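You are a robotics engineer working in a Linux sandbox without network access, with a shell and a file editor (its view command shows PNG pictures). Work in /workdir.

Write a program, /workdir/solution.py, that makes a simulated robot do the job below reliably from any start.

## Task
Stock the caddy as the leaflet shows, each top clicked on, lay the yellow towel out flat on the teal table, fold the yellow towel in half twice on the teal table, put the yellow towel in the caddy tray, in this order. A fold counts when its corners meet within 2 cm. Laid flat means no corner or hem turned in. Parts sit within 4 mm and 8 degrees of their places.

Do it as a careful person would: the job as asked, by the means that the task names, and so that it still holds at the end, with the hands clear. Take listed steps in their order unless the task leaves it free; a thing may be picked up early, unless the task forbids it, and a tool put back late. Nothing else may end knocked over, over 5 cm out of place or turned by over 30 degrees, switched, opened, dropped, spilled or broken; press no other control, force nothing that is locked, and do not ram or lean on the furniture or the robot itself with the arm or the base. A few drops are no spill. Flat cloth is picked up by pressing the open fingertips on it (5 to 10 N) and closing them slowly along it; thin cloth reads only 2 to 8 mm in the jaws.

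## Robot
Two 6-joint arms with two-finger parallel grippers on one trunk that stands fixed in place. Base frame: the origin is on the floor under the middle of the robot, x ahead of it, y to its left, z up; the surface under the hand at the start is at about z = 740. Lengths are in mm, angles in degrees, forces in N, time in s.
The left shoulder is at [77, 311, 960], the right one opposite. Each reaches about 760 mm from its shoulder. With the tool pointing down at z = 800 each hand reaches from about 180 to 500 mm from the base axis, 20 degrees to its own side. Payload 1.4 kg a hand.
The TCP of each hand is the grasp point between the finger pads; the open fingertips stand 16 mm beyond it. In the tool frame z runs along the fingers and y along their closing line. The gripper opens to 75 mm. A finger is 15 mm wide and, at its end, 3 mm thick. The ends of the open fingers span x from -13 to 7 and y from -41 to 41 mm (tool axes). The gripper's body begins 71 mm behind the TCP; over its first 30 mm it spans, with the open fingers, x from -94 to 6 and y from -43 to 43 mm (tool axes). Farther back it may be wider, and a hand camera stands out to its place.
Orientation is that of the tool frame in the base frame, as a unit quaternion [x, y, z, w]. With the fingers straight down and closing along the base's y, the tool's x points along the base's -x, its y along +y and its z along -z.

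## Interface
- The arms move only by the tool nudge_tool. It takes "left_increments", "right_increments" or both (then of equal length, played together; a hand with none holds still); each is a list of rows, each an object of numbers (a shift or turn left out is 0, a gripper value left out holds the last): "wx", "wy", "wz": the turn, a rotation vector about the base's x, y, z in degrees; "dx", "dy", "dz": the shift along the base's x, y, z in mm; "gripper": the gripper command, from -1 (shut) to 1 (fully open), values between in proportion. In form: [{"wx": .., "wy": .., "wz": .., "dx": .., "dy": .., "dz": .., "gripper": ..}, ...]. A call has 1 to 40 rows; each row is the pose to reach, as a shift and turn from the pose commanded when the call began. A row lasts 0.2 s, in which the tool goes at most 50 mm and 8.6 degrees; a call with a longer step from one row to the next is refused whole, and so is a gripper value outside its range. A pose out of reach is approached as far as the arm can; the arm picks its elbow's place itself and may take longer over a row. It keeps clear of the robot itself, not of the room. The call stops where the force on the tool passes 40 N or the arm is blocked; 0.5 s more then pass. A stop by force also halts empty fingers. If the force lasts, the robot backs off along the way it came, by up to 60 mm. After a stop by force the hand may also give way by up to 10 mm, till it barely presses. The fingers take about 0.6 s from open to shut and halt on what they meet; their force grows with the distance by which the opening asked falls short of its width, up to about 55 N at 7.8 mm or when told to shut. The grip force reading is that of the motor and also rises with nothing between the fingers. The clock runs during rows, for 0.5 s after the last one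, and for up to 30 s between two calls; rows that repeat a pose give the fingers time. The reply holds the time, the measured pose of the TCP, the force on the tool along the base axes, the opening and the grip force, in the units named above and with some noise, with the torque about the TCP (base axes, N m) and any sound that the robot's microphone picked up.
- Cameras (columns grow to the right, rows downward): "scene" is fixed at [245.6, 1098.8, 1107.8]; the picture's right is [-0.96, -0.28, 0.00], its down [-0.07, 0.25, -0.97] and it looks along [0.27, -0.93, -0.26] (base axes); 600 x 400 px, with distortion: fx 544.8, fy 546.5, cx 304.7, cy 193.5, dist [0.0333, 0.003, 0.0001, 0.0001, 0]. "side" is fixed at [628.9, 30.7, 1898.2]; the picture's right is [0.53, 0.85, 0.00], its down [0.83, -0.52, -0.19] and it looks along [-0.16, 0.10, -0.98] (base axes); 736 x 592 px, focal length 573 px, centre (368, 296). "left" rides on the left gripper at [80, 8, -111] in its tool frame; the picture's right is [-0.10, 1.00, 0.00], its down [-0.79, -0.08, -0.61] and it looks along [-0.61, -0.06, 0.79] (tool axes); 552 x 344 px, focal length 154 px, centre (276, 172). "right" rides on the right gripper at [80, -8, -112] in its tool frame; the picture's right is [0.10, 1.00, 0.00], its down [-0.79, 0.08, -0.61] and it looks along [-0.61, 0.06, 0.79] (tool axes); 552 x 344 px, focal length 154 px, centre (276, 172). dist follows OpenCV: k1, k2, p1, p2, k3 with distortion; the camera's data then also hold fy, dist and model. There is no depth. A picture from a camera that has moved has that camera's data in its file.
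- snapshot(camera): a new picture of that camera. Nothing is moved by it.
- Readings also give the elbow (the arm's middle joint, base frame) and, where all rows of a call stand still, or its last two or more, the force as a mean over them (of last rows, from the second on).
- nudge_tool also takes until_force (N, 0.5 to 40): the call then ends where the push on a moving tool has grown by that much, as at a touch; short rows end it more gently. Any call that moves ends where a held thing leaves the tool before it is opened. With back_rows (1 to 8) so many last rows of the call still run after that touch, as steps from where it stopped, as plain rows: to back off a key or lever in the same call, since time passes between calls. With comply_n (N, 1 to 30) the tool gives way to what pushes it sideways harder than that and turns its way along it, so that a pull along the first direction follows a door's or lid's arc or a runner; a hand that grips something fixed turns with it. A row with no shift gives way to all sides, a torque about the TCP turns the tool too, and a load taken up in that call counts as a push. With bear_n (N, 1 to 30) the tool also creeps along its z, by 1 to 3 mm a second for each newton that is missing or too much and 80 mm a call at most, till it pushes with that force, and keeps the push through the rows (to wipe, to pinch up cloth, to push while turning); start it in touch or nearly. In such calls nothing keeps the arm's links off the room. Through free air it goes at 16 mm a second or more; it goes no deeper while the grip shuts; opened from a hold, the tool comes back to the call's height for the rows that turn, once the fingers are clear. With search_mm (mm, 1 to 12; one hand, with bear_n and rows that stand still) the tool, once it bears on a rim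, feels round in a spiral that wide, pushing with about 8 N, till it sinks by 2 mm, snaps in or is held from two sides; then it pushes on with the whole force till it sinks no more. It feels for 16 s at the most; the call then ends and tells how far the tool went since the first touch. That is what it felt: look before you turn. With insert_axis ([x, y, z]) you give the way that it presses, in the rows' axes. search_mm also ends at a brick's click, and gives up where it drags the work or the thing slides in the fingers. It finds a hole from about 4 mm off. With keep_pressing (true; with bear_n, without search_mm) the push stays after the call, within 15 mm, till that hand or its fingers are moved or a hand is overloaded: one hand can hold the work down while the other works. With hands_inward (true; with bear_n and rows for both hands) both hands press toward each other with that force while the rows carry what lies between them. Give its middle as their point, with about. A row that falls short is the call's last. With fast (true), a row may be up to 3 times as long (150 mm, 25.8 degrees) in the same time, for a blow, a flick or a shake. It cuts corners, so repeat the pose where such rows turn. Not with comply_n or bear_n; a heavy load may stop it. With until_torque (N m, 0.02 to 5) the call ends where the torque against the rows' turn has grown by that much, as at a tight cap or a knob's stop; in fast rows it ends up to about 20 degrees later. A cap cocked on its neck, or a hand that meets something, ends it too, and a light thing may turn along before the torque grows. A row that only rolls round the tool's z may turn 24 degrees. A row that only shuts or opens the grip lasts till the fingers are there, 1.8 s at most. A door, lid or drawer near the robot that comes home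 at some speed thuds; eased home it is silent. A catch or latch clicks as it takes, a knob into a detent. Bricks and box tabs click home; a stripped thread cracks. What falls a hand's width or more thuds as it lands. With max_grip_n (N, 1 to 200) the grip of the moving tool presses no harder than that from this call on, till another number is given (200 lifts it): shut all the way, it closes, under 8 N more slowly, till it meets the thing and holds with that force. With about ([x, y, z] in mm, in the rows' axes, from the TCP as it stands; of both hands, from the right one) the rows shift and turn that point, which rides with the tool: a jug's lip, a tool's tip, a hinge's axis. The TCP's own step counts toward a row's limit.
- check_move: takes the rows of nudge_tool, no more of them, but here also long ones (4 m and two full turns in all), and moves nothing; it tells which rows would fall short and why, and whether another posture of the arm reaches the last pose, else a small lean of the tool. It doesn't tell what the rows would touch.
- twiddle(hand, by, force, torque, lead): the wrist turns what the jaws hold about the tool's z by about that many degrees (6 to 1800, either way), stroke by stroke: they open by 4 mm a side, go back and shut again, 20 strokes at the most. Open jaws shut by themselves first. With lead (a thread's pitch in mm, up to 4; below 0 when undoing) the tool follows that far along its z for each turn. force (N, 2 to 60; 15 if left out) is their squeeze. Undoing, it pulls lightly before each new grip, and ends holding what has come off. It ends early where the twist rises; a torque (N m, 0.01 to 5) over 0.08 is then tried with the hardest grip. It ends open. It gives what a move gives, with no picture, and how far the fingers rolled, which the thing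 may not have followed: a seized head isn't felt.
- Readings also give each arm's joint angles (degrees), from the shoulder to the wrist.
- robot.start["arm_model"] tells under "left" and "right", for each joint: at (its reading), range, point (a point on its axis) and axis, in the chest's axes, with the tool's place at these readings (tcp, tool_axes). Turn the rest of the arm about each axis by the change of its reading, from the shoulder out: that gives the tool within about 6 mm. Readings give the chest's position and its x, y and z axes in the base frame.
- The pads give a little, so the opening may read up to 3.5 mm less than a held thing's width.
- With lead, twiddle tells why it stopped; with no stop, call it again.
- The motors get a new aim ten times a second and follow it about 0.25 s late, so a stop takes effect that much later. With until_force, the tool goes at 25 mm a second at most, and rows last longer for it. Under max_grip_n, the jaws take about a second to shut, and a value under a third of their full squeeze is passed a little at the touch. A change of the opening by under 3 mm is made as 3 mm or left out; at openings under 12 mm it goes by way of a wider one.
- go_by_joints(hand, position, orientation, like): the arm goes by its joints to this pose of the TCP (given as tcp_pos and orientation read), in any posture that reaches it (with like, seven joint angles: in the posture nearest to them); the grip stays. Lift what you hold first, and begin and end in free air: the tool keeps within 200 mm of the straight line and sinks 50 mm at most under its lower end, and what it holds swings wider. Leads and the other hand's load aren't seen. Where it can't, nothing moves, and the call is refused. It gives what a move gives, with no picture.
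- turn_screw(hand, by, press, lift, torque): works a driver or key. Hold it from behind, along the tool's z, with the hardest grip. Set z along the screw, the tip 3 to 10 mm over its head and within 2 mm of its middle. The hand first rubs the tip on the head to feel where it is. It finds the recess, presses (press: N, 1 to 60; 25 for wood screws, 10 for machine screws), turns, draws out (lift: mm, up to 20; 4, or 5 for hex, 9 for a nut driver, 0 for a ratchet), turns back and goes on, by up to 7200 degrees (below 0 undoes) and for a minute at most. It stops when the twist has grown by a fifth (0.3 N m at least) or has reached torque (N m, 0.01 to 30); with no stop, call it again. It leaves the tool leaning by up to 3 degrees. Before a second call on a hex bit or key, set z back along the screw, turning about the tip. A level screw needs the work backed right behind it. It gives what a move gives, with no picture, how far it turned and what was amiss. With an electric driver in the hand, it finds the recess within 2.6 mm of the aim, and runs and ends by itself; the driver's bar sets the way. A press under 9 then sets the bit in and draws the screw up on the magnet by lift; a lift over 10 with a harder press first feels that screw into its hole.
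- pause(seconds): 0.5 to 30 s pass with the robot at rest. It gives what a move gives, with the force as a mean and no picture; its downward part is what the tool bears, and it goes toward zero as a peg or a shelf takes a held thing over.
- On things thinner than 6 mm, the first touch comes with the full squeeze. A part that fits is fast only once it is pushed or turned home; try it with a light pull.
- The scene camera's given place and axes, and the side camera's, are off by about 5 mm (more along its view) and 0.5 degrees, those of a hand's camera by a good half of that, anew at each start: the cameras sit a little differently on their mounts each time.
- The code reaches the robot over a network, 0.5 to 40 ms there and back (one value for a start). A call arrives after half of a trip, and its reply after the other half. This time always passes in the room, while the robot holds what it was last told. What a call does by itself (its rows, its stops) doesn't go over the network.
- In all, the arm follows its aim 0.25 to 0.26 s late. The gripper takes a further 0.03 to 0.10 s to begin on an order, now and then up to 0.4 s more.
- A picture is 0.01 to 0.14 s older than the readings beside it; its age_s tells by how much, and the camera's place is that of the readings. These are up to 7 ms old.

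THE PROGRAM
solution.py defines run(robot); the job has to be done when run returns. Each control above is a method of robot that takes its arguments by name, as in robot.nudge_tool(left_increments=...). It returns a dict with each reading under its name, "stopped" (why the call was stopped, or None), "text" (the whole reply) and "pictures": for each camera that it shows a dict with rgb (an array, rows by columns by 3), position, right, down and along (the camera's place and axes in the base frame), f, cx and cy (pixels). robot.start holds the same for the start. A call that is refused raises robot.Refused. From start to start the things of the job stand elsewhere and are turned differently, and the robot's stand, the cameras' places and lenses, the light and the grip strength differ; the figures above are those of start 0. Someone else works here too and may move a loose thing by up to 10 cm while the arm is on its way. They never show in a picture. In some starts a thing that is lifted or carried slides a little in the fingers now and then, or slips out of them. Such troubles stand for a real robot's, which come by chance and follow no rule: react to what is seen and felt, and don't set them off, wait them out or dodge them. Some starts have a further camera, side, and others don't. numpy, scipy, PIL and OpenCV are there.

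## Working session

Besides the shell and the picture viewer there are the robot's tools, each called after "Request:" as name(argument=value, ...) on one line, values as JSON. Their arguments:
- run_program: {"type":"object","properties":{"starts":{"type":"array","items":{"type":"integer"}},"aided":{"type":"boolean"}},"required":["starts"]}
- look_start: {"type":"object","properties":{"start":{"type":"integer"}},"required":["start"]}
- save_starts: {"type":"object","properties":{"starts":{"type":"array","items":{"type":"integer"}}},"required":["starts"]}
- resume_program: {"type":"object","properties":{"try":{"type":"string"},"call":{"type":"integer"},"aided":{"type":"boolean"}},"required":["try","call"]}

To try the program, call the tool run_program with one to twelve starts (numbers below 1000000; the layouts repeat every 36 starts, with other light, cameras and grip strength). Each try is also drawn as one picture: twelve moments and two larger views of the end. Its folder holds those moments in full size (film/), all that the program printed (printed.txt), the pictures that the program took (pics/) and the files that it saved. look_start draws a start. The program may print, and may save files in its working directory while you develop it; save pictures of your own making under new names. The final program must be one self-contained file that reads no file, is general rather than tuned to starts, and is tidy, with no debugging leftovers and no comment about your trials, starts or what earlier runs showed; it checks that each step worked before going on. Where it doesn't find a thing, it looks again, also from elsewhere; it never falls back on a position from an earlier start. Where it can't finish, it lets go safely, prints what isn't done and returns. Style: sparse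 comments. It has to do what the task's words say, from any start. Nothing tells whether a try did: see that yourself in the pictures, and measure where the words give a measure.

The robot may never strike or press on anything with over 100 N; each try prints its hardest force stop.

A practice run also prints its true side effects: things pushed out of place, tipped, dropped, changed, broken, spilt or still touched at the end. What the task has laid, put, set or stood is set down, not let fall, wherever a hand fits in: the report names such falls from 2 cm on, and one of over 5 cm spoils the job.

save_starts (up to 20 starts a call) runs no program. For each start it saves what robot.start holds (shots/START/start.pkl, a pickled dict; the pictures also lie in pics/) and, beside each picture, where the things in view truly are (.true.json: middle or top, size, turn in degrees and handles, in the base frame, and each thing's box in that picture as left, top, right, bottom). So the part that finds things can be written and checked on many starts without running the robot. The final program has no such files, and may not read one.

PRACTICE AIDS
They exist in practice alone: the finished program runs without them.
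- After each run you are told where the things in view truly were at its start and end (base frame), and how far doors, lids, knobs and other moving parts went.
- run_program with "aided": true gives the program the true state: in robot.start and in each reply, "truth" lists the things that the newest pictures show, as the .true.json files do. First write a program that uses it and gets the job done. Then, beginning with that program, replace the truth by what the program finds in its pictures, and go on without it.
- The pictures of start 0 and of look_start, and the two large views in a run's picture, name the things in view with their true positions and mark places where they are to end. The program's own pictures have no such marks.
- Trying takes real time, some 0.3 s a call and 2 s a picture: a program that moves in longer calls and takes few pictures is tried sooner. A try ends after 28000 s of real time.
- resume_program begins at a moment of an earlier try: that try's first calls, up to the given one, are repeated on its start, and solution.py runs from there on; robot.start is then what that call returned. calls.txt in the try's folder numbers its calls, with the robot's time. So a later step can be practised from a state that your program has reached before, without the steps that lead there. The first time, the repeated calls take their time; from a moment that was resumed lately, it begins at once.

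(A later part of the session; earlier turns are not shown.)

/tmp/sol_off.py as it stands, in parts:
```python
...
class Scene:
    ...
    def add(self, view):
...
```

```bash
cd /workdir; grep -h "survey caddy" runs/0{07,09,10,11}_*/notes.txt | python3 -c "
import sys,re,numpy as np
seen=set()
for l in sys.stdin:
    g=re.findall(r'\[([^\]]*)\]',l)
    try: c,o,f=[np.array(x.split(),float) for x in g[1:4]]
    except Exception: continue
    c=(c[:2]-o[:2]).round(-0); k=(tuple(c),tuple(((f[:2]-o[:2])/20).round()))
    if k in seen: continue
    seen.add(k); a=f[2]; corner=f[:2]-o[:2]-210*np.array([-np.sin(a),np.cos(a)])
    print(c,'corner',corner.round(),'yaw',a,'rel to towel far-left',(corner-[max(c[0]+191,580),min(c[1]-196,110)]).round())
" | sort
```

```text
[320. 155.] corner [525.  56.] yaw 0.0 rel to towel far-left [-55.  97.]
[320. 255.] corner [523. 155.] yaw 0.1 rel to towel far-left [-57.  96.]
[320. 305.] corner [500. 243.] yaw -0.0 rel to towel far-left [-80. 134.]
[320. 305.] corner [564. 227.] yaw -0.1 rel to towel far-left [-16. 118.]
[320. 355.] corner [538. 164.] yaw 0.0 rel to towel far-left [-42.  54.]
[320. 405.] corner [472. 302.] yaw -0.2 rel to towel far-left [-108.  192.]
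[370. 155.] corner [652.  44.] yaw 0.3 rel to towel far-left [72. 85.]
[370. 205.] corner [598.  90.] yaw 0.1 rel to towel far-left [18. 81.]
[370. 255.] corner [647. 168.] yaw 0.2 rel to towel far-left [ 67. 109.]
[370. 305.] corner [577. 214.] yaw 0.0 rel to towel far-left [ -3. 105.]
[370. 355.] corner [528. 300.] yaw 0.0 rel to towel far-left [-52. 190.]
[370. 355.] corner [553. 298.] yaw 0.0 rel to towel far-left [-27. 188.]
[370. 355.] corner [554. 303.] yaw 0.0 rel to towel far-left [-26. 193.]
[370. 355.] corner [661. 251.] yaw 0.1 rel to towel far-left [ 81. 141.]
[370. 355.] corner [687. 154.] yaw 0.1 rel to towel far-left [107.  44.]
[420. 155.] corner [734.  16.] yaw 0.2 rel to towel far-left [123.  57.]
[420. 205.] corner [701.  -1.] yaw 0.0 rel to towel far-left [ 90. -10.]
[420. 255.] corner [731.  93.] yaw 0.2 rel to towel far-left [120.  34.]
[420. 305.] corner [591. 181.] yaw -0.1 rel to towel far-left [-20.  72.]
[420. 305.] corner [596. 186.] yaw -0.1 rel to towel far-left [-15.  77.]
[420. 305.] corner [613. 250.] yaw -0.1 rel to towel far-left [  2. 141.]
[420. 305.] corner [634. 200.] yaw -0.2 rel to towel far-left [23. 91.]
[420. 305.] corner [710. 219.] yaw 0.2 rel to towel far-left [ 99. 110.]
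[420. 355.] corner [687. 166.] yaw 0.0 rel to towel far-left [76. 56.]
[420. 405.] corner [641. 281.] yaw 0.1 rel to towel far-left [ 30. 171.]
[470. 305.] corner [674. 185.] yaw 0.1 rel to towel far-left [13. 76.]
[470. 355.] corner [678. 154.] yaw 0.1 rel to towel far-left [17. 44.]
```

```bash
cd /workdir; ls; wc -l src/*.py; ls runs | tail -15
```

```text
__pycache__
build.py
cache
calib.pkl
common.py
dev.py
e1.py
e2.py
ed.py
kin.py
layout.txt
mock.py
off.py
pics
plot.py
runs
samples.py
sheet.py
sheet2.py
shots
solution.py
src
src_v008
src_v011
start0
surveys.py
t1.py
t10.py
t11.py
t12.py
t13.py
t14.py
t15.py
t16.py
t17.py
t18.py
t19.py
t2.py
t20.py
t21.py
t22.py
t23.py
t24.py
t25.py
t26.py
t27.py
t28.py
t29.py
t3.py
t30.py
t31.py
t32.py
t33.py
t34.py
t35.py
t36.py
t37.py
t38.py
t39.py
t4.py
t40.py
t41.py
t42.py
t43.py
t44.py
t5.py
t6.py
t7.py
t8.py
t9.py
tail_pinch.py
tail_ring.py
tail_survey.py
v
vis0.py
   191 src/a_base.py
   238 src/b_view.py
   278 src/c_scene.py
   224 src/d_parts.py
   202 src/e_motion.py
   180 src/f_look.py
   286 src/g_stock.py
   130 src/h_shape.py
   223 src/i_towel.py
   221 src/j_fold.py
    10 src/y_main.py
   129 src/z_dev.py
  2312 total
010_start5
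010_start7
010_start8
010_start9
011_start1
011_start102
011_start107
011_start109
011_start12
011_start15
011_start20
011_start22
011_start27
011_start4
012_start102
```

```bash
cd /workdir; cat src/a_base.py src/e_motion.py
```

```text
"""Stock the caddy, lay the towel flat, fold it twice and put it in the tray.

The hand cameras first calibrate both arms against the caddy and the table. All places are
in that calibrated frame (mm), with the table's top at z = TABLE.
"""
import copy
import itertools

import cv2
import numpy as np

TABLE = 740.0
TIP = 16.0
OPEN = 75.0
UP = np.array([0.0, 0.0, 1.0])
DOWN = np.diag([-1.0, 1.0, -1.0])
norm = np.linalg.norm


class Failure(Exception):
    pass


def turn(vector):
    return cv2.Rodrigues(np.asarray(vector, float))[0]


def turn_of(rotation):
    return cv2.Rodrigues(np.ascontiguousarray(rotation))[0].ravel()


def unit(vector):
    return vector / (norm(vector, axis=-1, keepdims=True) + 1e-12)


def cross(a, b):
    return a[..., 0] * b[..., 1] - a[..., 1] * b[..., 0]


def heading(degrees):
    return np.array([np.cos(np.radians(degrees)), np.sin(np.radians(degrees))])


def bearing(vector):
    return float(np.degrees(np.arctan2(vector[1], vector[0])))


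def wrap(degrees, period=360.0):
    return (degrees + period / 2) % period - period / 2


def at_height(xy, height):
    return np.array([xy[0], xy[1], TABLE + height])


def attitude(yaw, tilt=0.0, lean=0.0):
    """The tool with its back toward yaw, its fingers swung that way by tilt and leftward by lean."""
    yaw, tilt, lean = np.radians([yaw, tilt, lean])
    return turn([0, 0, yaw]) @ turn([0, -tilt, 0]) @ turn([lean, 0, 0]) @ DOWN


def rings(profile, count=40):
    angles = np.linspace(0, 2 * np.pi, count, endpoint=False)
    return np.vstack([np.c_[r * np.cos(angles), r * np.sin(angles), np.full(count, z)] for r, z in profile])


def line(a, b, count, margin=0.0):
    return np.asarray(a, float) + np.linspace(margin, 1 - margin, count)[:, None] * np.subtract(b, a)


def hand_points(opening):
    """Points on the fingers, the gripper's body, the wrist and the camera, in the tool frame."""
    points = []
    for z, front, thick in ((16, -8, 3), (7, -15, 5), (-4, -22, 7), (-14, -31, 10), (-24, -40, 14), (-39, -62, 20),
                            (-50, -92, 25), (-66, -92, 25)):
        points += [(x, side * (opening / 2 + y), z) for x in np.linspace(front, 5, 2 + (5 - front) // 14)
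                   for y in (0, thick) for side in (-1, 1)]
    points += [(x, y, z) for x in np.linspace(-94, 6, 7) for y in np.linspace(-45, 45, 6) for z in (-66, -90)]
    points += [(x, y, z) for x in (40, 72, 88, 104) for y in (-20, 0, 20) for z in (-102, -118, -134)]
    return np.vstack([points, rings([(32, -115), (32, -140), (32, -165)], 10) - [44, 0, 0],
                      rings([(50, -180), (50, -220)], 12) - [65, 0, 0]])


class Model:
    """An arm's kinematics, with the errors of its joint readings, its camera mount and its base."""

    JOINTS = [0, 1, 3, 4, 5, 6]
    # Joint offsets, mount shift, mount turn, base shift, base tilt, sag of four joints per N m.
    MEAN = np.r_[np.zeros(16), np.radians([-0.9, 0.04, 0.0, 0.35, 0.6])]
    SPREAD = np.r_[np.radians([0.5, 0.7, 0.7, 3, 3, 3]), 3.5, 3, 3.5, np.radians([0.35] * 3), 12, 4, 4,
                   np.radians([0.25, 0.4, 0.04, 0.04, 0.3, 0.4])]
    PLAY = np.radians([0.1, 0.05, 0.05, 0.07, 0.07, 0.07])
    MASSES = np.array([1.4, 1.0, 0.4, 0.4, 0.9])
    STIFFNESS = np.array([78.0, 78.0, 78.0, 11.0, 10.0, 10.0])

    def __init__(self, start, side):
        told, chest = start["arm_model"][side], np.array(start["chest position"]).round()
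        self.zero = np.radians(told["at"])[self.JOINTS]
        self.limits = np.radians(told["range"])[self.JOINTS] + np.radians([2, -2])
        self.points = np.array(told["point"])[self.JOINTS] + chest
        self.axes = unit(np.array(told["axis"])[self.JOINTS])
        self.tcp = np.array(told["tcp"]) + chest
        self.frame = turn(turn_of(np.array(told["tool_axes"]).T))
        self.base = self.points[0]
        picture = start["pictures"][side]
        p, R = self.chain(np.radians(start[side + "_joint angles"])[self.JOINTS])[:2]
        self.mount = (picture["position"] - p) @ R
        self.mount_axes = R.T @ turn(turn_of(np.column_stack([picture[k] for k in ("right", "down", "along")])))
        self.errors = self.MEAN.copy()
        self.fingers = None

    def chain(self, q):
        R, t, points, axes = np.eye(3), np.zeros(3), [], []
        for point, axis, angle in zip(self.points, self.axes, q - self.zero):
            points.append(R @ point + t)
            axes.append(R @ axis)
            step = turn(axis * angle)
            t, R = t + R @ (point - step @ point), R @ step
        return R @ self.tcp + t, R @ self.frame, np.array(points), np.array(axes)

    def load(self, q):
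        p, R, points, axes = self.chain(q)
        centres = np.vstack([(points[1:4] + points[2:5]) / 2, points[5], p + R @ [-35, 0, -100]])
        arms = [self.MASSES[j - 1:] @ (centres[j - 1:] - points[j]) for j in range(1, 5)]
        return 9.81e-3 * (np.cross(arms, -UP) * axes[1:5]).sum(1)

    def offsets(self, q):
        return self.errors[:6] + np.r_[0, self.errors[17:] * self.load(q), 0]

    def tool(self, q):
        p, R = self.chain(q + self.offsets(q))[:2]
        tilt = turn([*self.errors[15:17], 0])
        return self.base + self.errors[12:15] + tilt @ (p - self.base), tilt @ R

    def eye(self):
        """The camera's place and axes in the tool frame."""
        return self.mount + self.errors[6:9], turn(self.errors[9:12]) @ self.mount_axes

    def camera(self, q):
        """The camera's pose, and how its shift and turn follow from the errors."""
        (p, R), (shift, axes) = self.tool(q), self.eye()
        place = p + R @ shift
        read, frame, points, spins = self.chain(q + self.errors[:6])
        joints = np.r_[np.cross(spins, read + frame @ shift - points).T, spins.T]
        slope = np.zeros((6, len(self.errors)))
        slope[:, :6], slope[:, 17:] = joints, joints[:, 1:5] * self.load(q)
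        slope[:3, 6:9], slope[3:, 9:12], slope[:3, 12:15] = R, R, np.eye(3)
        slope[:, 15:17] = np.r_[np.cross(np.eye(3)[:2], place - self.base).T, np.eye(3)[:, :2]]
        return place, R @ axes, slope

    def joints(self, p, R):
        """The joint readings that bring the tool to this pose, and by how much they miss it."""
        tilt = turn([*self.errors[15:17], 0])
        p, R = self.base + tilt.T @ (p - self.base - self.errors[12:15]), tilt.T @ R
        radial = bearing(p - self.base)
        swing = np.degrees(np.arctan2(R[:2, 2] @ heading(radial), -R[2, 2]))
        way = self.axes[0, 2]
        q = np.radians([way * radial, 50, 90, 50 - swing, 90, way * wrap(radial + 90 - bearing(R[:, 1]))])
        low, high = self.limits.T + self.errors[:6]
        for _ in range(40):
            q = np.clip(q, low, high)
            got, frame, points, axes = self.chain(q)
            miss = np.r_[p - got, 200 * turn_of(R @ frame.T)]
            if norm(miss) < 0.05:
                break
            J = np.r_[np.cross(axes, got - points).T, 200 * axes.T]
            step = np.linalg.solve(J.T @ J + 25 * np.eye(6), J.T @ miss)
            q = q + step * min(1, 0.4 / (np.abs(step).max() + 1e-9))
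        return q - self.offsets(q - self.errors[:6]), norm(miss)

    def bend(self, p, R):
        """The elbow's angle at this pose, or 0 where it is out of reach. A stretched arm shakes and reads badly."""
        q, miss = self.joints(p, R)
        return np.degrees(q[2]) * (miss < 0.5)

    def reaches(self, p, R, bend=25.0):
        return self.bend(p, R) > bend

    def body(self, p, R):
        """Points on the hand and on the forearm at this pose."""
        elbow, wrist = self.chain(self.joints(p, R)[0])[2][2:4]
        around = rings([(45, 0), (30, 35), (30, -35)], 6)
        return np.vstack([p + hand_points(50) @ R.T, (line(elbow, wrist, 6)[:, None] + around).reshape(-1, 3)])

    def command(self, p, R, force=None):
        """The pose to ask for, so that the soft joints rest at (p, R) and push with that force."""
        q = self.joints(p, R)[0]
        if force is not None:
            got, _, points, axes = self.chain(q)
            q = q + 1e-3 * np.cross(axes, got - points) @ force / self.STIFFNESS
        return self.chain(q)[:2]


def clearance(poses, opening, obstacles, held=None, table=True):
    points = hand_points(opening)
    if held:
        points = np.vstack([points, held.kind.clouds[0][::3] @ held.axes.T + held.origin])
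    points = np.array([p + points @ R.T for p, R in poses])
    wrist = points[:, (hand_points(opening)[:, 2] < -30).nonzero()[0], 2].min() - TABLE
    return min([wrist] * table + [obstacle.gap(points).min() for obstacle in obstacles])


def apart(first, second):
    return norm(first[:, None] - second, axis=2).min()


def glide(start, end, count):
    """Even steps from one (place, attitude, opening) to another."""
    swing = turn_of(end[1] @ start[1].T)
    return [(start[0] + t * (end[0] - start[0]), turn(t * swing) @ start[1], start[2] + t * (end[2] - start[2]))
            for t in np.linspace(0, 1, count + 1)[1:]]


def rows_for(start, end, pace):
    return max(norm(end[0] - start[0]) / pace, np.degrees(norm(turn_of(end[1] @ start[1].T))) / 8, 1)


class Step:
    """A pose to go to, the opening to have there and the force to push with; pace is in mm a row."""

    def __init__(self, p, R, opening=None, force=None, pace=45.0, rows=1):
        self.p, self.R, self.opening = np.array(p, float), R, opening
        self.force, self.pace, self.rows = force, pace, rows


class Arm:
    def __init__(self, rig, side):
        self.rig, self.side = rig, side
        self.sign = 1 if side == "left" else -1
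        self.model = Model(rig.robot.start, side)
        self.aim = self.model.chain(self.q)[:2]
        self.asked, self.held = OPEN, None

    @property
    def q(self):
        """The joint readings, sharpened by the finer reading of the tool's place."""
        q = np.radians(self.rig.readings[self.side + "_joint angles"])[Model.JOINTS]
        got, _, points, axes = self.model.chain(q)
        J = np.cross(axes, got - points)
        return q + J @ np.linalg.solve(J.T @ J + 4e4 * np.eye(3), self.rig.readings[self.side + "_tcp_pos"] - got)

    @property
    def width(self):
        return self.rig.readings[self.side + "_grip_width"]

    @property
    def force(self):
        return np.array(self.rig.readings[self.side + "_contact_force"])

    def pose(self):
        return self.model.tool(self.q)

    def radial(self, xy):
        return bearing(np.asarray(xy)[:2] - self.model.base[:2])

    def trust_readings(self):
        """Counts the next move from where the hand is, so that it makes up for the joints' lag."""
        self.aim = self.model.chain(self.q)[:2]

    def move(self, *steps, **options):
        return self.rig.move({self: steps}, **options)

    def arc(self, start, end, count=None):
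        """Poses from one to another, swinging round the arm's base."""
        base, polar = self.model.base[:2], []
        for p, R in (start, end):
            angle = self.radial(p)
            polar.append((np.array([norm(p[:2] - base), angle, p[2]]), turn(-np.radians(angle) * UP) @ R))
        (a, first), (b, last) = polar
        rolls = [np.radians(wrap(bearing(R[:, 1]) - 90)) for R in (first, last)]
        first, last = turn(-rolls[0] * UP) @ first, turn(-rolls[1] * UP) @ last
        count = count or int(np.ceil(max(norm(end[0] - start[0]) / 85, abs(rolls[1] - rolls[0]) / 0.25, 1)))
        poses = []
        for t in np.linspace(0, 1, count + 1)[1:]:
            radius, angle, z = a + t * (b - a)
            yaw = np.radians(angle) + rolls[0] + t * (rolls[1] - rolls[0])
            poses.append((np.r_[base + radius * heading(angle), z],
                          turn(yaw * UP) @ turn(t * turn_of(last @ first.T)) @ first))
        return poses

    def within_reach(self, p, R, pull=0.0, bend=35.0):
        inward = -np.r_[heading(self.radial(p)), 0]
        pull = min(pull, max(norm((p - self.model.base)[:2]) - 260, 0))
        for shift in (0, 15, 30, 50, 75, 100, 140, -20, -40):
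            if self.model.reaches(p + (pull + shift) * inward, R, bend):
                return p + (pull + shift) * inward
        return None

    def swung(self, R, xy, degrees):
        """The attitude with its fingers swung away from the arm's base."""
        return turn(np.radians(degrees) * np.r_[heading(self.radial(xy) - 90), 0]) @ R

    def raised(self, p, R, height, pull):
        for frame in (self.swung(R, p, degrees) for degrees in (0, 15, 30)):
            place = self.within_reach(np.r_[p[:2], height], frame, pull)
            if place is not None:
                return place, frame
        return None

    def route(self, p, R, obstacles, opening=None):
        """Steps up, over and down to a pose, as low as the obstacles allow."""
        start, options = self.pose(), []
        width = self.width if self.held else max(self.width, opening or 0)
        for pull, rise in [(pull, rise) for pull in (0, 70, 140) for rise in (0, 20, 40, 65, 95, 130)]:
            height = max(start[0][2], p[2]) + rise
            ends = [self.raised(*pose, height, pull) for pose in (start, (p, R))]
            if None in ends:
                continue
            poses = [ends[0], *self.arc(*ends), (p, R)]
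            dense = [ends[0], *self.arc(*ends, 4 * len(poses)), *((at, R) for at in line(ends[1][0], p, 5)[1:3])]
            room = min(clearance(dense, width, obstacles, self.held), 14)
            options.append((room - 0.01 * len(options), poses))
            if room == 14:
                break
        room, poses = max(options, key=lambda option: option[0], default=(-1, None))
        note("route room", room, len(options)) if room < 13 else None  #dev
        if room < 0:
            raise Failure("no free way for the %s hand" % self.side)
        if norm(poses[0][0] - start[0]) < 1 and np.allclose(poses[0][1], start[1]):
            poses = poses[1:]
        if len(poses) > 1 and norm(poses[-2][0] - p) < 1 and np.allclose(poses[-2][1], R):
            poses = poses[:-1]
        pace = 35 if self.held else 45
        return [Step(*pose, None if k == 0 and len(poses) > 1 else opening, pace=pace) for k, pose in enumerate(poses)]

    def settle(self, p, R, within=1.0, tries=2):
        for _ in range(tries):
            at, frame = self.pose()
            if norm(at - p) < within and norm(turn_of(R @ frame.T)) < 0.01:
                break
            self.trust_readings()
            self.move(Step(p, R))

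    def snap(self):
        picture = self.rig.call("snapshot", camera=self.side)["pictures"][self.side]
        return View(self.model, self.q, self.width, picture)


class Rig:
    def __init__(self, robot):
        self.robot, self.readings, self.heard = robot, dict(robot.start), ""
        self.left, self.right = self.arms = [Arm(self, "left"), Arm(self, "right")]

    def call(self, name, **arguments):
        reply = getattr(self.robot, name)(**arguments)
        self.readings.update(reply)
        self.heard += str(reply.get("heard", ""))
        return reply

    def move(self, plans, rest=1, **options):
        """Plays the arms' steps side by side. Returns why it stopped short, or None."""
        tracks = {arm: [(*arm.aim, arm.asked)] for arm in plans}
        for steps in zip(*plans.values()):
            legs = [(track[-1], (*arm.model.command(step.p, step.R, step.force),
                                 track[-1][2] if step.opening is None else step.opening))
                    for (arm, track), step in zip(tracks.items(), steps)]
            count = np.ceil(max(max(rows_for(*leg, step.pace), step.rows) for step, leg in zip(steps, legs)))
            for track, leg in zip(tracks.values(), legs):
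                track += glide(*leg, int(count))
        tracks = {arm: track[1:] + track[-1:] * rest for arm, track in tracks.items()}
        while any(tracks.values()):
            count = np.ceil(max(rows_for(arm.aim, track[0], 48) - 0.01 for arm, track in tracks.items()))
            tracks = {arm: glide((*arm.aim, arm.asked), track[0], int(count)) + track[1:] for arm, track in tracks.items()}
            chunks = {arm: track[:40] for arm, track in tracks.items()}
            tracks = {arm: track[40:] for arm, track in tracks.items()}
            rows = {arm.side + "_increments": [self.row(arm, *item) for item in chunk] for arm, chunk in chunks.items()}
            reply = self.call("nudge_tool", **rows, **options)
            stopped = reply["stopped"]
            for arm, chunk in chunks.items():
                arm.aim, arm.asked = chunk[-1][:2], chunk[-1][2]
                if arm.side + " hand out of reach" in reply["text"]:
                    note("short", [l for l in reply["text"].splitlines() if "out of reach" in l])  #dev
                    arm.aim = arm.model.command(*arm.pose(), -arm.force if norm(arm.force) > 6 else None)
            if stopped:
                note("stopped:", stopped)  #dev
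                for arm in plans:
                    arm.trust_readings()
                return stopped
        return None

    @staticmethod
    def row(arm, p, R, opening):
        values = [*(p - arm.aim[0]), *np.degrees(turn_of(R @ arm.aim[1].T)), np.clip(2 * opening / OPEN - 1, -1, 1)]
        return dict(zip(("dx", "dy", "dz", "wx", "wy", "wz", "gripper"), map(float, values)))

    def swing(self, goals, opening=None):
        """Takes hands that are clear of the table's things to their poses."""
        starts = {arm: arm.pose() for arm in goals}
        count = max(len(arm.arc(starts[arm], goal)) for arm, goal in goals.items())
        for arm in goals:
            arm.trust_readings()
        return self.move({arm: [Step(p, R, opening) for p, R in arm.arc(starts[arm], goal, count)]
                          for arm, goal in goals.items()})
```

```bash
cd /workdir; cat src/f_look.py src/g_stock.py
```

```text
class Cell:
    """The robot and what it knows: looking, finding things and getting about."""

    # x, y, height, yaw, tilt and lean of the left hand and of the right hand.
    SURVEY = [((310, 300, 250, 0, 0, 0), (320, -290, 250, 0, 0, 0)),
              ((350, 390, 200, -45, 0, 15), (330, -80, 220, 60, 15, 0)),
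              ((390, 270, 160, 70, 0, -25), (450, -60, 190, 20, 25, 5)),
              ((320, 190, 160, 25, -8, 10), (290, -130, 170, 105, 0, -15)),
              ((490, 130, 200, -15, 28, 0), (420, -230, 170, -50, -5, 25)),
              ((420, -10, 190, -45, 22, 0), (270, -380, 200, 50, 0, 0)),
              ((270, 130, 180, -95, -5, 10), (500, -300, 220, 30, 25, -15))]

    def __init__(self, robot):
        self.rig = Rig(robot)
        self.left, self.right = self.arms = self.rig.arms
        self.scene = Scene(arm.model for arm in self.arms)

    def other(self, arm):
        return self.right if arm is self.left else self.left

    def survey(self):
        views = {arm: [View(arm.model, arm.q, arm.width, self.rig.robot.start["pictures"][arm.side])]
                 for arm in self.arms}
        for poses in self.SURVEY:
            self.rig.swing({arm: (at_height(pose, pose[2]), attitude(*pose[3:])) for arm, pose in zip(self.arms, poses)})
            for arm in self.arms:
                views[arm].append(arm.snap())
        scene, every = self.scene, views[self.left] + views[self.right]
        scene.caddy = Caddy.search(views[self.left]) or Caddy.search(every, range(-40, 50, 10))
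        if scene.caddy is None:
            raise Failure("the caddy is not in sight")
        rim = scene.caddy.world(rings([(150, 25)]))
        for arm in self.arms:
            fit_fingers(views[arm])
            for view in sorted(views[arm], key=lambda view: -view.sees(rim).sum() / norm(view.p - rim.mean(0))):
                view.place()
                scene.add(view)
            for view in views[arm]:
                view.place()
                view.mask_hand()
            scene.find_table([view for view in every if view.marks])
        scene.leaflet, scene.towel = Leaflet.search(every), Heap.search(every)
        for name in KINDS:
            self.spot(name, every, self.table_grid())
        for view in every:
            scene.register(view)
        scene.views = [view for view in every if view.marks]
        scene.kept = len(scene.views)
        scene.adjust(3)
        for view in every:
            view.forget()
        self.report("survey")  #dev

    def near_edge(self):
        edge = self.scene.edges.get("near")
        return edge.xy[0] if edge else self.scene.caddy.xy[0] - Caddy.HALF[0]

    def table_grid(self, around=None, reach=170):
        left = self.scene.edges["left"].xy[1] if "left" in self.scene.edges else 650.0
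        low, high = np.array([self.near_edge(), -650.0]), np.array([self.near_edge() + 640, min(left, 650)])
        if around is not None:
            low, high = np.maximum(low, around - reach), np.minimum(high, around + reach)
        return Grid(low, high, 3)

    def spot(self, name, views, grid):
        scene = self.scene
        clouds = [cloud for part in scene.parts.values() if part.name != name for cloud in part.clouds()]
        part = Part.search(name, [view.without(clouds) for view in views], grid,
                           scene.obstacles(scene.parts.get(name), scene.towel, Trunk))
        if part:
            scene.parts[name] = part
        return part

    def look(self, arm):
        view = arm.snap()
        self.take_in(arm, view)
        return view

    def take_in(self, arm, view):
        clear = view.clear.copy()
        if arm.held:
            arm.held.cover(view, view.clear, 0, 3)
        self.scene.add(view)
        view.clear = clear

    def go(self, arm, p, R, opening=None, but=()):
        if norm((self.other(arm).pose()[0] - p)[:2]) < 400 or (self.other(arm).pose()[0][1] - p[1]) * arm.sign > -300:
            self.park(self.other(arm))
        arm.trust_readings()
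        return arm.move(*arm.route(p, R, self.scene.obstacles(*but), opening))

    def routes(self, goals):
        """Routes of equal length for the hands, and how near they come to each other."""
        routes = {arm: arm.route(*goal, self.scene.obstacles(), OPEN) for arm, goal in goals.items()}
        count = max(map(len, routes.values()))
        routes = {arm: steps + steps[-1:] * (count - len(steps)) for arm, steps in routes.items()}
        bodies = [[arm.model.body(step.p, step.R) for step in routes[arm]] if arm in routes
                  else [arm.model.body(*arm.pose())] * count for arm in self.arms]
        return routes, min(map(apart, *bodies))

    def go_together(self, goals):
        routes, room = self.routes(goals)
        if room < 25 + 35 * (len(goals) == 1):
            for arm in self.arms:
                self.park(arm)
            routes = self.routes(goals)[0]
        for arm in goals:
            arm.trust_readings()
        return self.rig.move(routes)

    def park(self, arm):
        p, R = at_height((250, 430 * arm.sign), 200), attitude(20 * arm.sign)
        if norm(arm.pose()[0] - p) > 30:
            arm.trust_readings()
            arm.move(*arm.route(p, R, self.scene.obstacles()))

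    def vantage(self, arm, xy, distance, turned=0.0):
        """A free pose from which the arm's camera has the place in sight."""
        yaw = arm.radial(xy) + turned
        for tilt in (0, 10, 20, 30, 40, 50):
            R = attitude(yaw, tilt)
            p = at_height(xy, 0) - distance * R[:, 2]
            p[2] = max(p[2], TABLE + 135)
            if arm.model.reaches(p, R, 48) and clearance([(p, R)], OPEN, self.scene.obstacles()) > 15:
                return p, R
        return None

    def nearest_arm(self, xy):
        return min(self.arms, key=lambda arm: norm(xy - arm.model.base[:2]))

    def seek(self, name):
        """Looks for a part round the place where it was last seen, and then all over the table."""
        old = self.scene.parts.get(name)
        last = self.scene.caddy.xy - [0, 280] if old is None else old.xy
        views = []
        for shift in ((0, 0), (-90, -110), (110, 100), (110, -110), (-90, 110), (40, -300), (240, 0), (-40, 330)):
            xy = np.maximum(last + shift, [self.near_edge() + 70, -600])
            arm = self.nearest_arm(xy)
            pose = self.vantage(arm, xy, 190)
            if pose:
                self.go(arm, *pose, OPEN)
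                views.append(self.look(arm))
                part = self.spot(name, views, self.table_grid()) or self.spot(name, views[-1:], self.table_grid())
                if part:
                    return part
        raise Failure("the %s is not to be found" % name)

    def check_caddy(self, arm, view):
        """Whether the caddy is where it was; if not, finds it again."""
        view = view.without([cloud for part in self.scene.parts.values() for cloud in part.clouds()])
        if arm.held:
            arm.held.cover(view, view.clear, 0, 3)
        hits, count = support(view, Landmark.match(self.scene.caddy, view, 3), 1.5)
        note("caddy support", hits, count)  #dev
        if count < 12 or hits > 0.35 * count:
            return True
        self.seek_caddy(arm)
        return False

    def seek_caddy(self, arm):
        scene, old = self.scene, self.scene.caddy
        stock = {name: old.local(part.origin) for name, part in scene.parts.items() if part.foot > 0}
        views = []
        for shift, turned in (((-30, -40), 0), ((-60, 60), -25), ((0, -140), 30)):
            pose = self.vantage(arm, old.xy + shift, 240, turned)
            if pose:
                self.go(arm, *pose)
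                views.append(arm.snap())
        caddy = Caddy.search(views, np.degrees(old.pose[2]) + np.arange(-30, 31, 3)) if views else None
        if caddy is None:
            raise Failure("the caddy is not to be found")
        caddy.filled = old.filled
        caddy.refine(views)
        scene.caddy = caddy
        for view in views:
            self.take_in(arm, view)
        for name, local in stock.items():
            scene.parts[name].pose[:2] = caddy.world(local)[:2]


class Stocker:
    """Puts the bottle, the applicator and the tin into their wells, and clicks each one's top on."""

    PAIRS = (("bottle", "cap"), ("applicator", "grip"), ("tin", "lid"))
    OVERLAP = {"cap": 13.5, "grip": 10.0, "lid": 10.0}
    HOVER = 15.0
    SHIFTS = [(0, 0), (0, 0)] + [1.8 * heading(angle) for angle in (0, 180, 90, 270)]

    def __init__(self, cell):
        self.cell, self.scene, self.rig = cell, cell.scene, cell.rig

    def run(self):
        for base, top in self.PAIRS:
            self.install(base, None)
            self.install(top, base)

    def goal(self, name, base):
        """Where the part's foot ends, and the height at which it meets the rim."""
        if base is None:
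            well = self.scene.caddy.well(name)
            return at_height(well, Caddy.FLOOR + 3), well[2] + 1
        under = self.scene.parts[base]
        rim = under.origin[2] + under.kind.height
        return np.r_[under.xy, rim - self.OVERLAP[name]], rim

    def install(self, name, base):
        for _ in range(8):
            checkpoint(self, name)  #dev
            part = self.scene.parts.get(name) or self.cell.seek(name)
            plan = self.plan_direct(part, base)
            if plan is None:
                self.relay(part)
                continue
            arm, picking, placing = plan
            if self.pick(arm, part, picking) and self.seat(arm, name, base, placing):
                return
        raise Failure("the %s is not in its place" % name)

    def best_yaw(self, arm, kind, foot, tilt, opening, but, force=0.0):
        """The cheapest attitude with that tilt in which the arm can hold such a part there, and its cost."""
        obstacles, radial, options = self.scene.obstacles(*but), arm.radial(foot), []
        for turned in range(-90, 91, 15):
            R = attitude(radial + turned, tilt)
            p = foot + kind.grasp(R)
            room, hidden = clearance([(p, R)], opening, obstacles), max(165 - (p + R @ arm.model.mount)[0], 0)
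            if room > 2.5:
                options.append((abs(turned) / 9 + 3 * max(12 - room, 0) ** 1.3 + hidden, turned, p, R))
        best = (np.inf, None)
        for cost, _, p, R in sorted(options, key=lambda option: option[:2]):
            if cost >= best[0]:
                break
            if force and clearance([arm.model.command(p, R, -force * UP)], opening, [Trunk], table=False) < 12:
                continue
            bend = min(arm.model.bend(p, R), arm.model.bend(p + 45 * UP, R) + 6)
            cost += 0.8 * max(56 - bend, 0)
            if bend > 20 and cost < best[0]:
                best = (cost, R)
        return best

    @staticmethod
    def gape(kind):
        return min(2 * kind.radius + 22, OPEN)

    def plan_direct(self, part, base):
        arm, foot, plans = self.cell.left, self.goal(part.name, base)[0], []
        for tilt in (0, 10, 20, 28):
            first, picking = self.best_yaw(arm, part.kind, part.origin, tilt, self.gape(part.kind), [part])
            if picking is not None:
                second, placing = self.best_yaw(arm, part.kind, foot, tilt, 2 * part.kind.radius + 9,
                                                [part, self.scene.parts.get(base)], 26 if base else 5)
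                plans.append((first + second + 0.25 * tilt, picking, placing))
        cost, picking, placing = min(plans, key=lambda plan: plan[0], default=(np.inf, None, None))
        note("direct", part.name, [round(plan[0], 1) for plan in plans])  #dev
        return (arm, picking, placing) if cost < np.inf else None

    def free_spots(self, part):
        """Places on the table with room round them that the left hand reaches nearly upright, the best first."""
        grid = Grid((self.cell.near_edge() + 55, -140), (560, 420), 15)
        room = np.min([thing.gap(grid.points(0)) for thing in self.scene.obstacles(part)], axis=0) - part.kind.radius
        reach = norm(grid.xy - self.cell.left.model.base[:2], axis=2)
        cost = 2 * np.maximum(60 - room, 0) + np.maximum(reach - 430, 0) + 0.15 * norm(grid.xy - part.xy, axis=2)
        cost[(room < 22) | (reach < 240) | (reach > 540) | (norm(grid.xy - part.xy, axis=2) < 40)] = np.inf
        spots = []
        while len(spots) < 8 and cost.min() < np.inf:
            spots.append(grid.best(-cost)[0])
            cost[norm(grid.xy - spots[-1], axis=2) < 45] = np.inf
        return spots

    def relay(self, part):
        """Sets a part that is awkward to reach down on a better spot."""
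        plans, spots = [], self.free_spots(part)
        for arm in self.cell.arms:
            for tilt in (0, 15, 25, 32, 38, 43, 48, 53, 58):
                first, picking = self.best_yaw(arm, part.kind, part.origin, tilt, self.gape(part.kind), [part])
                for rank, xy in enumerate(spots if picking is not None else ()):
                    second, placing = self.best_yaw(arm, part.kind, at_height(xy, 0), tilt, self.gape(part.kind), [part])
                    if placing is not None:
                        plans.append((first + second + 0.4 * tilt + 2 * rank, arm, picking, placing, xy))
                        break
        if not plans:
            raise Failure("the %s is out of reach" % part.name)
        _, arm, picking, placing, xy = min(plans, key=lambda plan: plan[0])
        note("relay", part.name, arm.side, part.xy, xy, np.degrees(np.arccos(-picking[2, 2])))  #dev
        if self.pick(arm, part, picking):
            self.set_down(arm, xy, placing)

    def still_there(self, arm, part):
        """Looks at the part; where it has been moved, finds it again."""
        view = arm.snap()
        self.scene.register(view)
        fresh = Part(part.name, part.xy)
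        matched = fresh.refine([view])
        note("look", part.name, matched, fresh.xy - part.xy, self.cell.truth(part.name, fresh.origin, view))  #dev
        if matched > 0.45 and norm(fresh.xy - part.xy) < 4:
            self.cell.take_in(arm, view)
            return view, fresh
        del self.scene.parts[part.name]
        self.cell.take_in(arm, view)
        self.scene.parts[part.name] = part
        if not self.cell.spot(part.name, [view], self.cell.table_grid(part.xy)):
            self.cell.seek(part.name)
        return None, None

    def pick(self, arm, part, R):
        kind, opening = part.kind, self.gape(part.kind)
        above = max(45, kind.height - kind.tips + 12)
        p = part.origin + kind.grasp(R)
        hover = arm.within_reach(p + above * UP, R, bend=14)
        if hover is None or self.cell.go(arm, hover, R, opening) or not self.still_there(arm, part)[0]:
            return False
        p = part.origin + kind.grasp(R)
        arm.trust_readings()
        stopped = arm.move(Step(p + 25 * UP, R, pace=25), Step(p + 5 * UP, R, pace=12))
        view, fresh = (None, None) if stopped else self.still_there(arm, part)
        if view is None:
            arm.move(Step(hover, R))
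            return False
        p = arm.pose()[0] + fresh.origin + kind.grasp(R) - view.tool()[0]
        arm.trust_readings()
        arm.move(Step(p, R, 2 * kind.radius + 8, rows=2), rest=0)
        arm.settle(p, R, 1.5, 1)
        arm.move(Step(p, R, 2 * kind.radius - 4, rows=3), Step(p, R, 0.0), rest=2)
        note("shut", part.name, arm.width, arm.pose()[0] - p)  #dev
        if not -6 < arm.width - 2 * kind.radius < 3:
            arm.move(Step(p, R, OPEN, rows=3), Step(hover, R, pace=25))
            return False
        view = arm.snap()
        self.scene.register(view)
        matched = fresh.refine([view])
        arm.held = Held(fresh, view)
        note("held", matched, arm.held.origin, self.cell.truth(part.name, fresh.origin, view))  #dev
        del self.scene.parts[part.name]
        arm.move(Step(p + 15 * UP, R, pace=10), rest=0)
        return self.keeps(arm)

    def keeps(self, arm):
        """Whether the part is still in the jaws; if not, finds it again."""
        held = arm.held
        if -6 < arm.width - 2 * held.kind.radius < 3:
            return True
        note("LOST", held.name, arm.width)  #dev
        p, R = arm.pose()
        arm.held, self.scene.parts[held.name] = None, Part(held.name, p)
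        arm.move(Step(p + 30 * UP, R, OPEN, rows=3))
        self.cell.seek(held.name)
        return False

    def carry(self, arm, foot, R, but=()):
        for _ in range(3):
            stopped = self.cell.go(arm, foot - R @ arm.held.origin, R, but=but)
            if not self.keeps(arm):
                return False
            if not stopped:
                return True
        raise Failure("the %s hand is blocked" % arm.side)

    def release(self, arm, p, R):
        kind, arm.held = arm.held.kind, None
        arm.move(Step(p, R, rows=2), Step(p, R, 2 * kind.radius - 2, rows=1), Step(p, R, 2 * kind.radius + 9, rows=4),
                 Step(p, R), Step(p + (kind.height - kind.tips + 10) * UP, R, pace=12), rest=0)

    def set_down(self, arm, xy, R):
        name = arm.held.name
        if not self.carry(arm, at_height(xy, self.HOVER + 5), R):
            return
        view = arm.snap()
        arm.held.follow(view)
        p, R = self.aim(arm, view, at_height(xy, 0))[:2]
        arm.trust_readings()
        arm.move(Step(p + 6 * UP, R, pace=6), Step(p - 4 * UP, R, pace=3))
        note("set down", arm.pose()[0] - p)  #dev
        arm.trust_readings()
        self.release(arm, arm.pose()[0] + 2 * UP, R)
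        self.scene.parts[name] = Part(name, xy)

    def put_aside(self, arm):
        """Stands the held part on the table, to take a new hold of it."""
        held = arm.held
        tool = arm.pose()
        part, tilt = Part(held.name, held.pose(tool)[0]), np.degrees(np.arccos(-tool[1][2, 2]))
        for xy in self.free_spots(part):
            R = self.best_yaw(arm, held.kind, at_height(xy, 0), tilt, self.gape(held.kind), [])[1]
            if R is not None:
                return self.set_down(arm, xy, R)
        raise Failure("there is no room to put the %s down" % held.name)

    def aim(self, arm, view, foot):
        """The tool's pose that stands the held part upright on that spot, and how far it is off to the side."""
        (p, R), seen = arm.pose(), view.tool()
        origin, axes = arm.held.pose(seen)
        note("aim", (foot - origin), self.cell.truth(arm.held.name, origin, view, True))  #dev
        swing = turn(np.cross(axes[:, 2], UP))
        return p + foot - seen[0] - swing @ (origin - seen[0]), swing @ R, norm((foot - origin)[:2])

    def line_up(self, arm, name, base, R, shift, arrived):
        """Lowers the held part by stages to just over its seat. Returns the tool's pose at the seat, and its depth."""
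        gaps, checked = [10, 7, 5, 4], arrived
        while True:
            foot, rim = self.goal(name, base)
            if not arrived and not self.carry(arm, np.r_[foot[:2], rim + self.HOVER], R, [self.scene.parts.get(base)]):
                return None
            view = self.cell.look(arm)
            if not checked and not self.cell.check_caddy(arm, view):
                checked = True
                continue
            if not arm.held.follow(view):
                return self.put_aside(arm)
            foot, rim = self.goal(name, base)
            p, R, off = self.aim(arm, view, foot + np.r_[shift, 0])
            if not gaps or (len(gaps) < 3 and off < 1):
                return p, R, rim - foot[2]
            arrived = checked = True
            arm.trust_readings()
            arm.move(Step(p + (rim - foot[2] + gaps.pop(0)) * UP, R, pace=5))
            if not self.keeps(arm):
                return None

    def press(self, arm, p, R):
        """Pushes harder and harder till the top snaps on."""
        for force in range(6, 31, 4):
            if "snap" in self.rig.heard or arm.move(Step(p, R, force=-force * UP, rows=3)):
                break
            note("push", force, arm.pose()[0] - p, arm.force, self.rig.heard)  #dev
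        arm.move(Step(p, R, rows=3), rest=0)
        return "snap" in self.rig.heard

    def seat(self, arm, name, base, R):
        for attempt, shift in enumerate(self.SHIFTS):
            lined = self.line_up(arm, name, base, R, shift, attempt > 0)
            if lined is None:
                return False
            (p, R, depth), self.rig.heard = lined, ""
            arm.trust_readings()
            arm.move(Step(p - UP, R, pace=2.5))
            note("peck", shift, arm.pose()[0] - p, "depth", depth, arm.force)  #dev
            if not self.keeps(arm):
                return False
            if arm.pose()[0][2] > p[2] + depth - 4 and attempt >= (name != "grip"):
                self.rig.call("nudge_tool", left_increments=[{}] * 3, bear_n=10, search_mm=3, insert_axis=[0, 0, -1])
                arm.trust_readings()
                note("search", arm.pose()[0] - p, arm.force, self.rig.heard, self.rig.readings["text"].splitlines()[-3:])  #dev
            at = arm.pose()[0]
            if at[2] < p[2] + depth - 4 and (base is None or self.press(arm, at, R)):
                self.release(arm, at, R)
                return self.confirm(arm, name, base)
            arm.move(Step(p + (depth + self.HOVER + 3) * UP, R, pace=6))
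        self.put_aside(arm)
        return False

    def confirm(self, arm, name, base):
        """Looks whether the part sits in its place."""
        foot, (p, R) = self.goal(name, base)[0], arm.pose()
        height = foot[2] - TABLE if base else Caddy.FLOOR
        arm.move(Step(p + 15 * UP, R, 65))
        self.scene.caddy.filled.add(name)
        view, part = self.cell.look(arm), Part(name, foot, height)
        matched, off = part.refine([view], (3, 2, 2)), part.xy - foot[:2]
        note("placed", name, matched, off, self.cell.truth(name, part.origin, view))  #dev
        if base is None and (matched < 0.3 or norm(off) > 4):
            if self.cell.spot(name, [view], self.cell.table_grid(foot[:2])):
                self.scene.caddy.filled.discard(name)
                return False
        self.scene.parts[name] = Part(name, foot[:2] + off * min(0.6, 0.8 / (norm(off) + 1e-6)), height)
        return True
```

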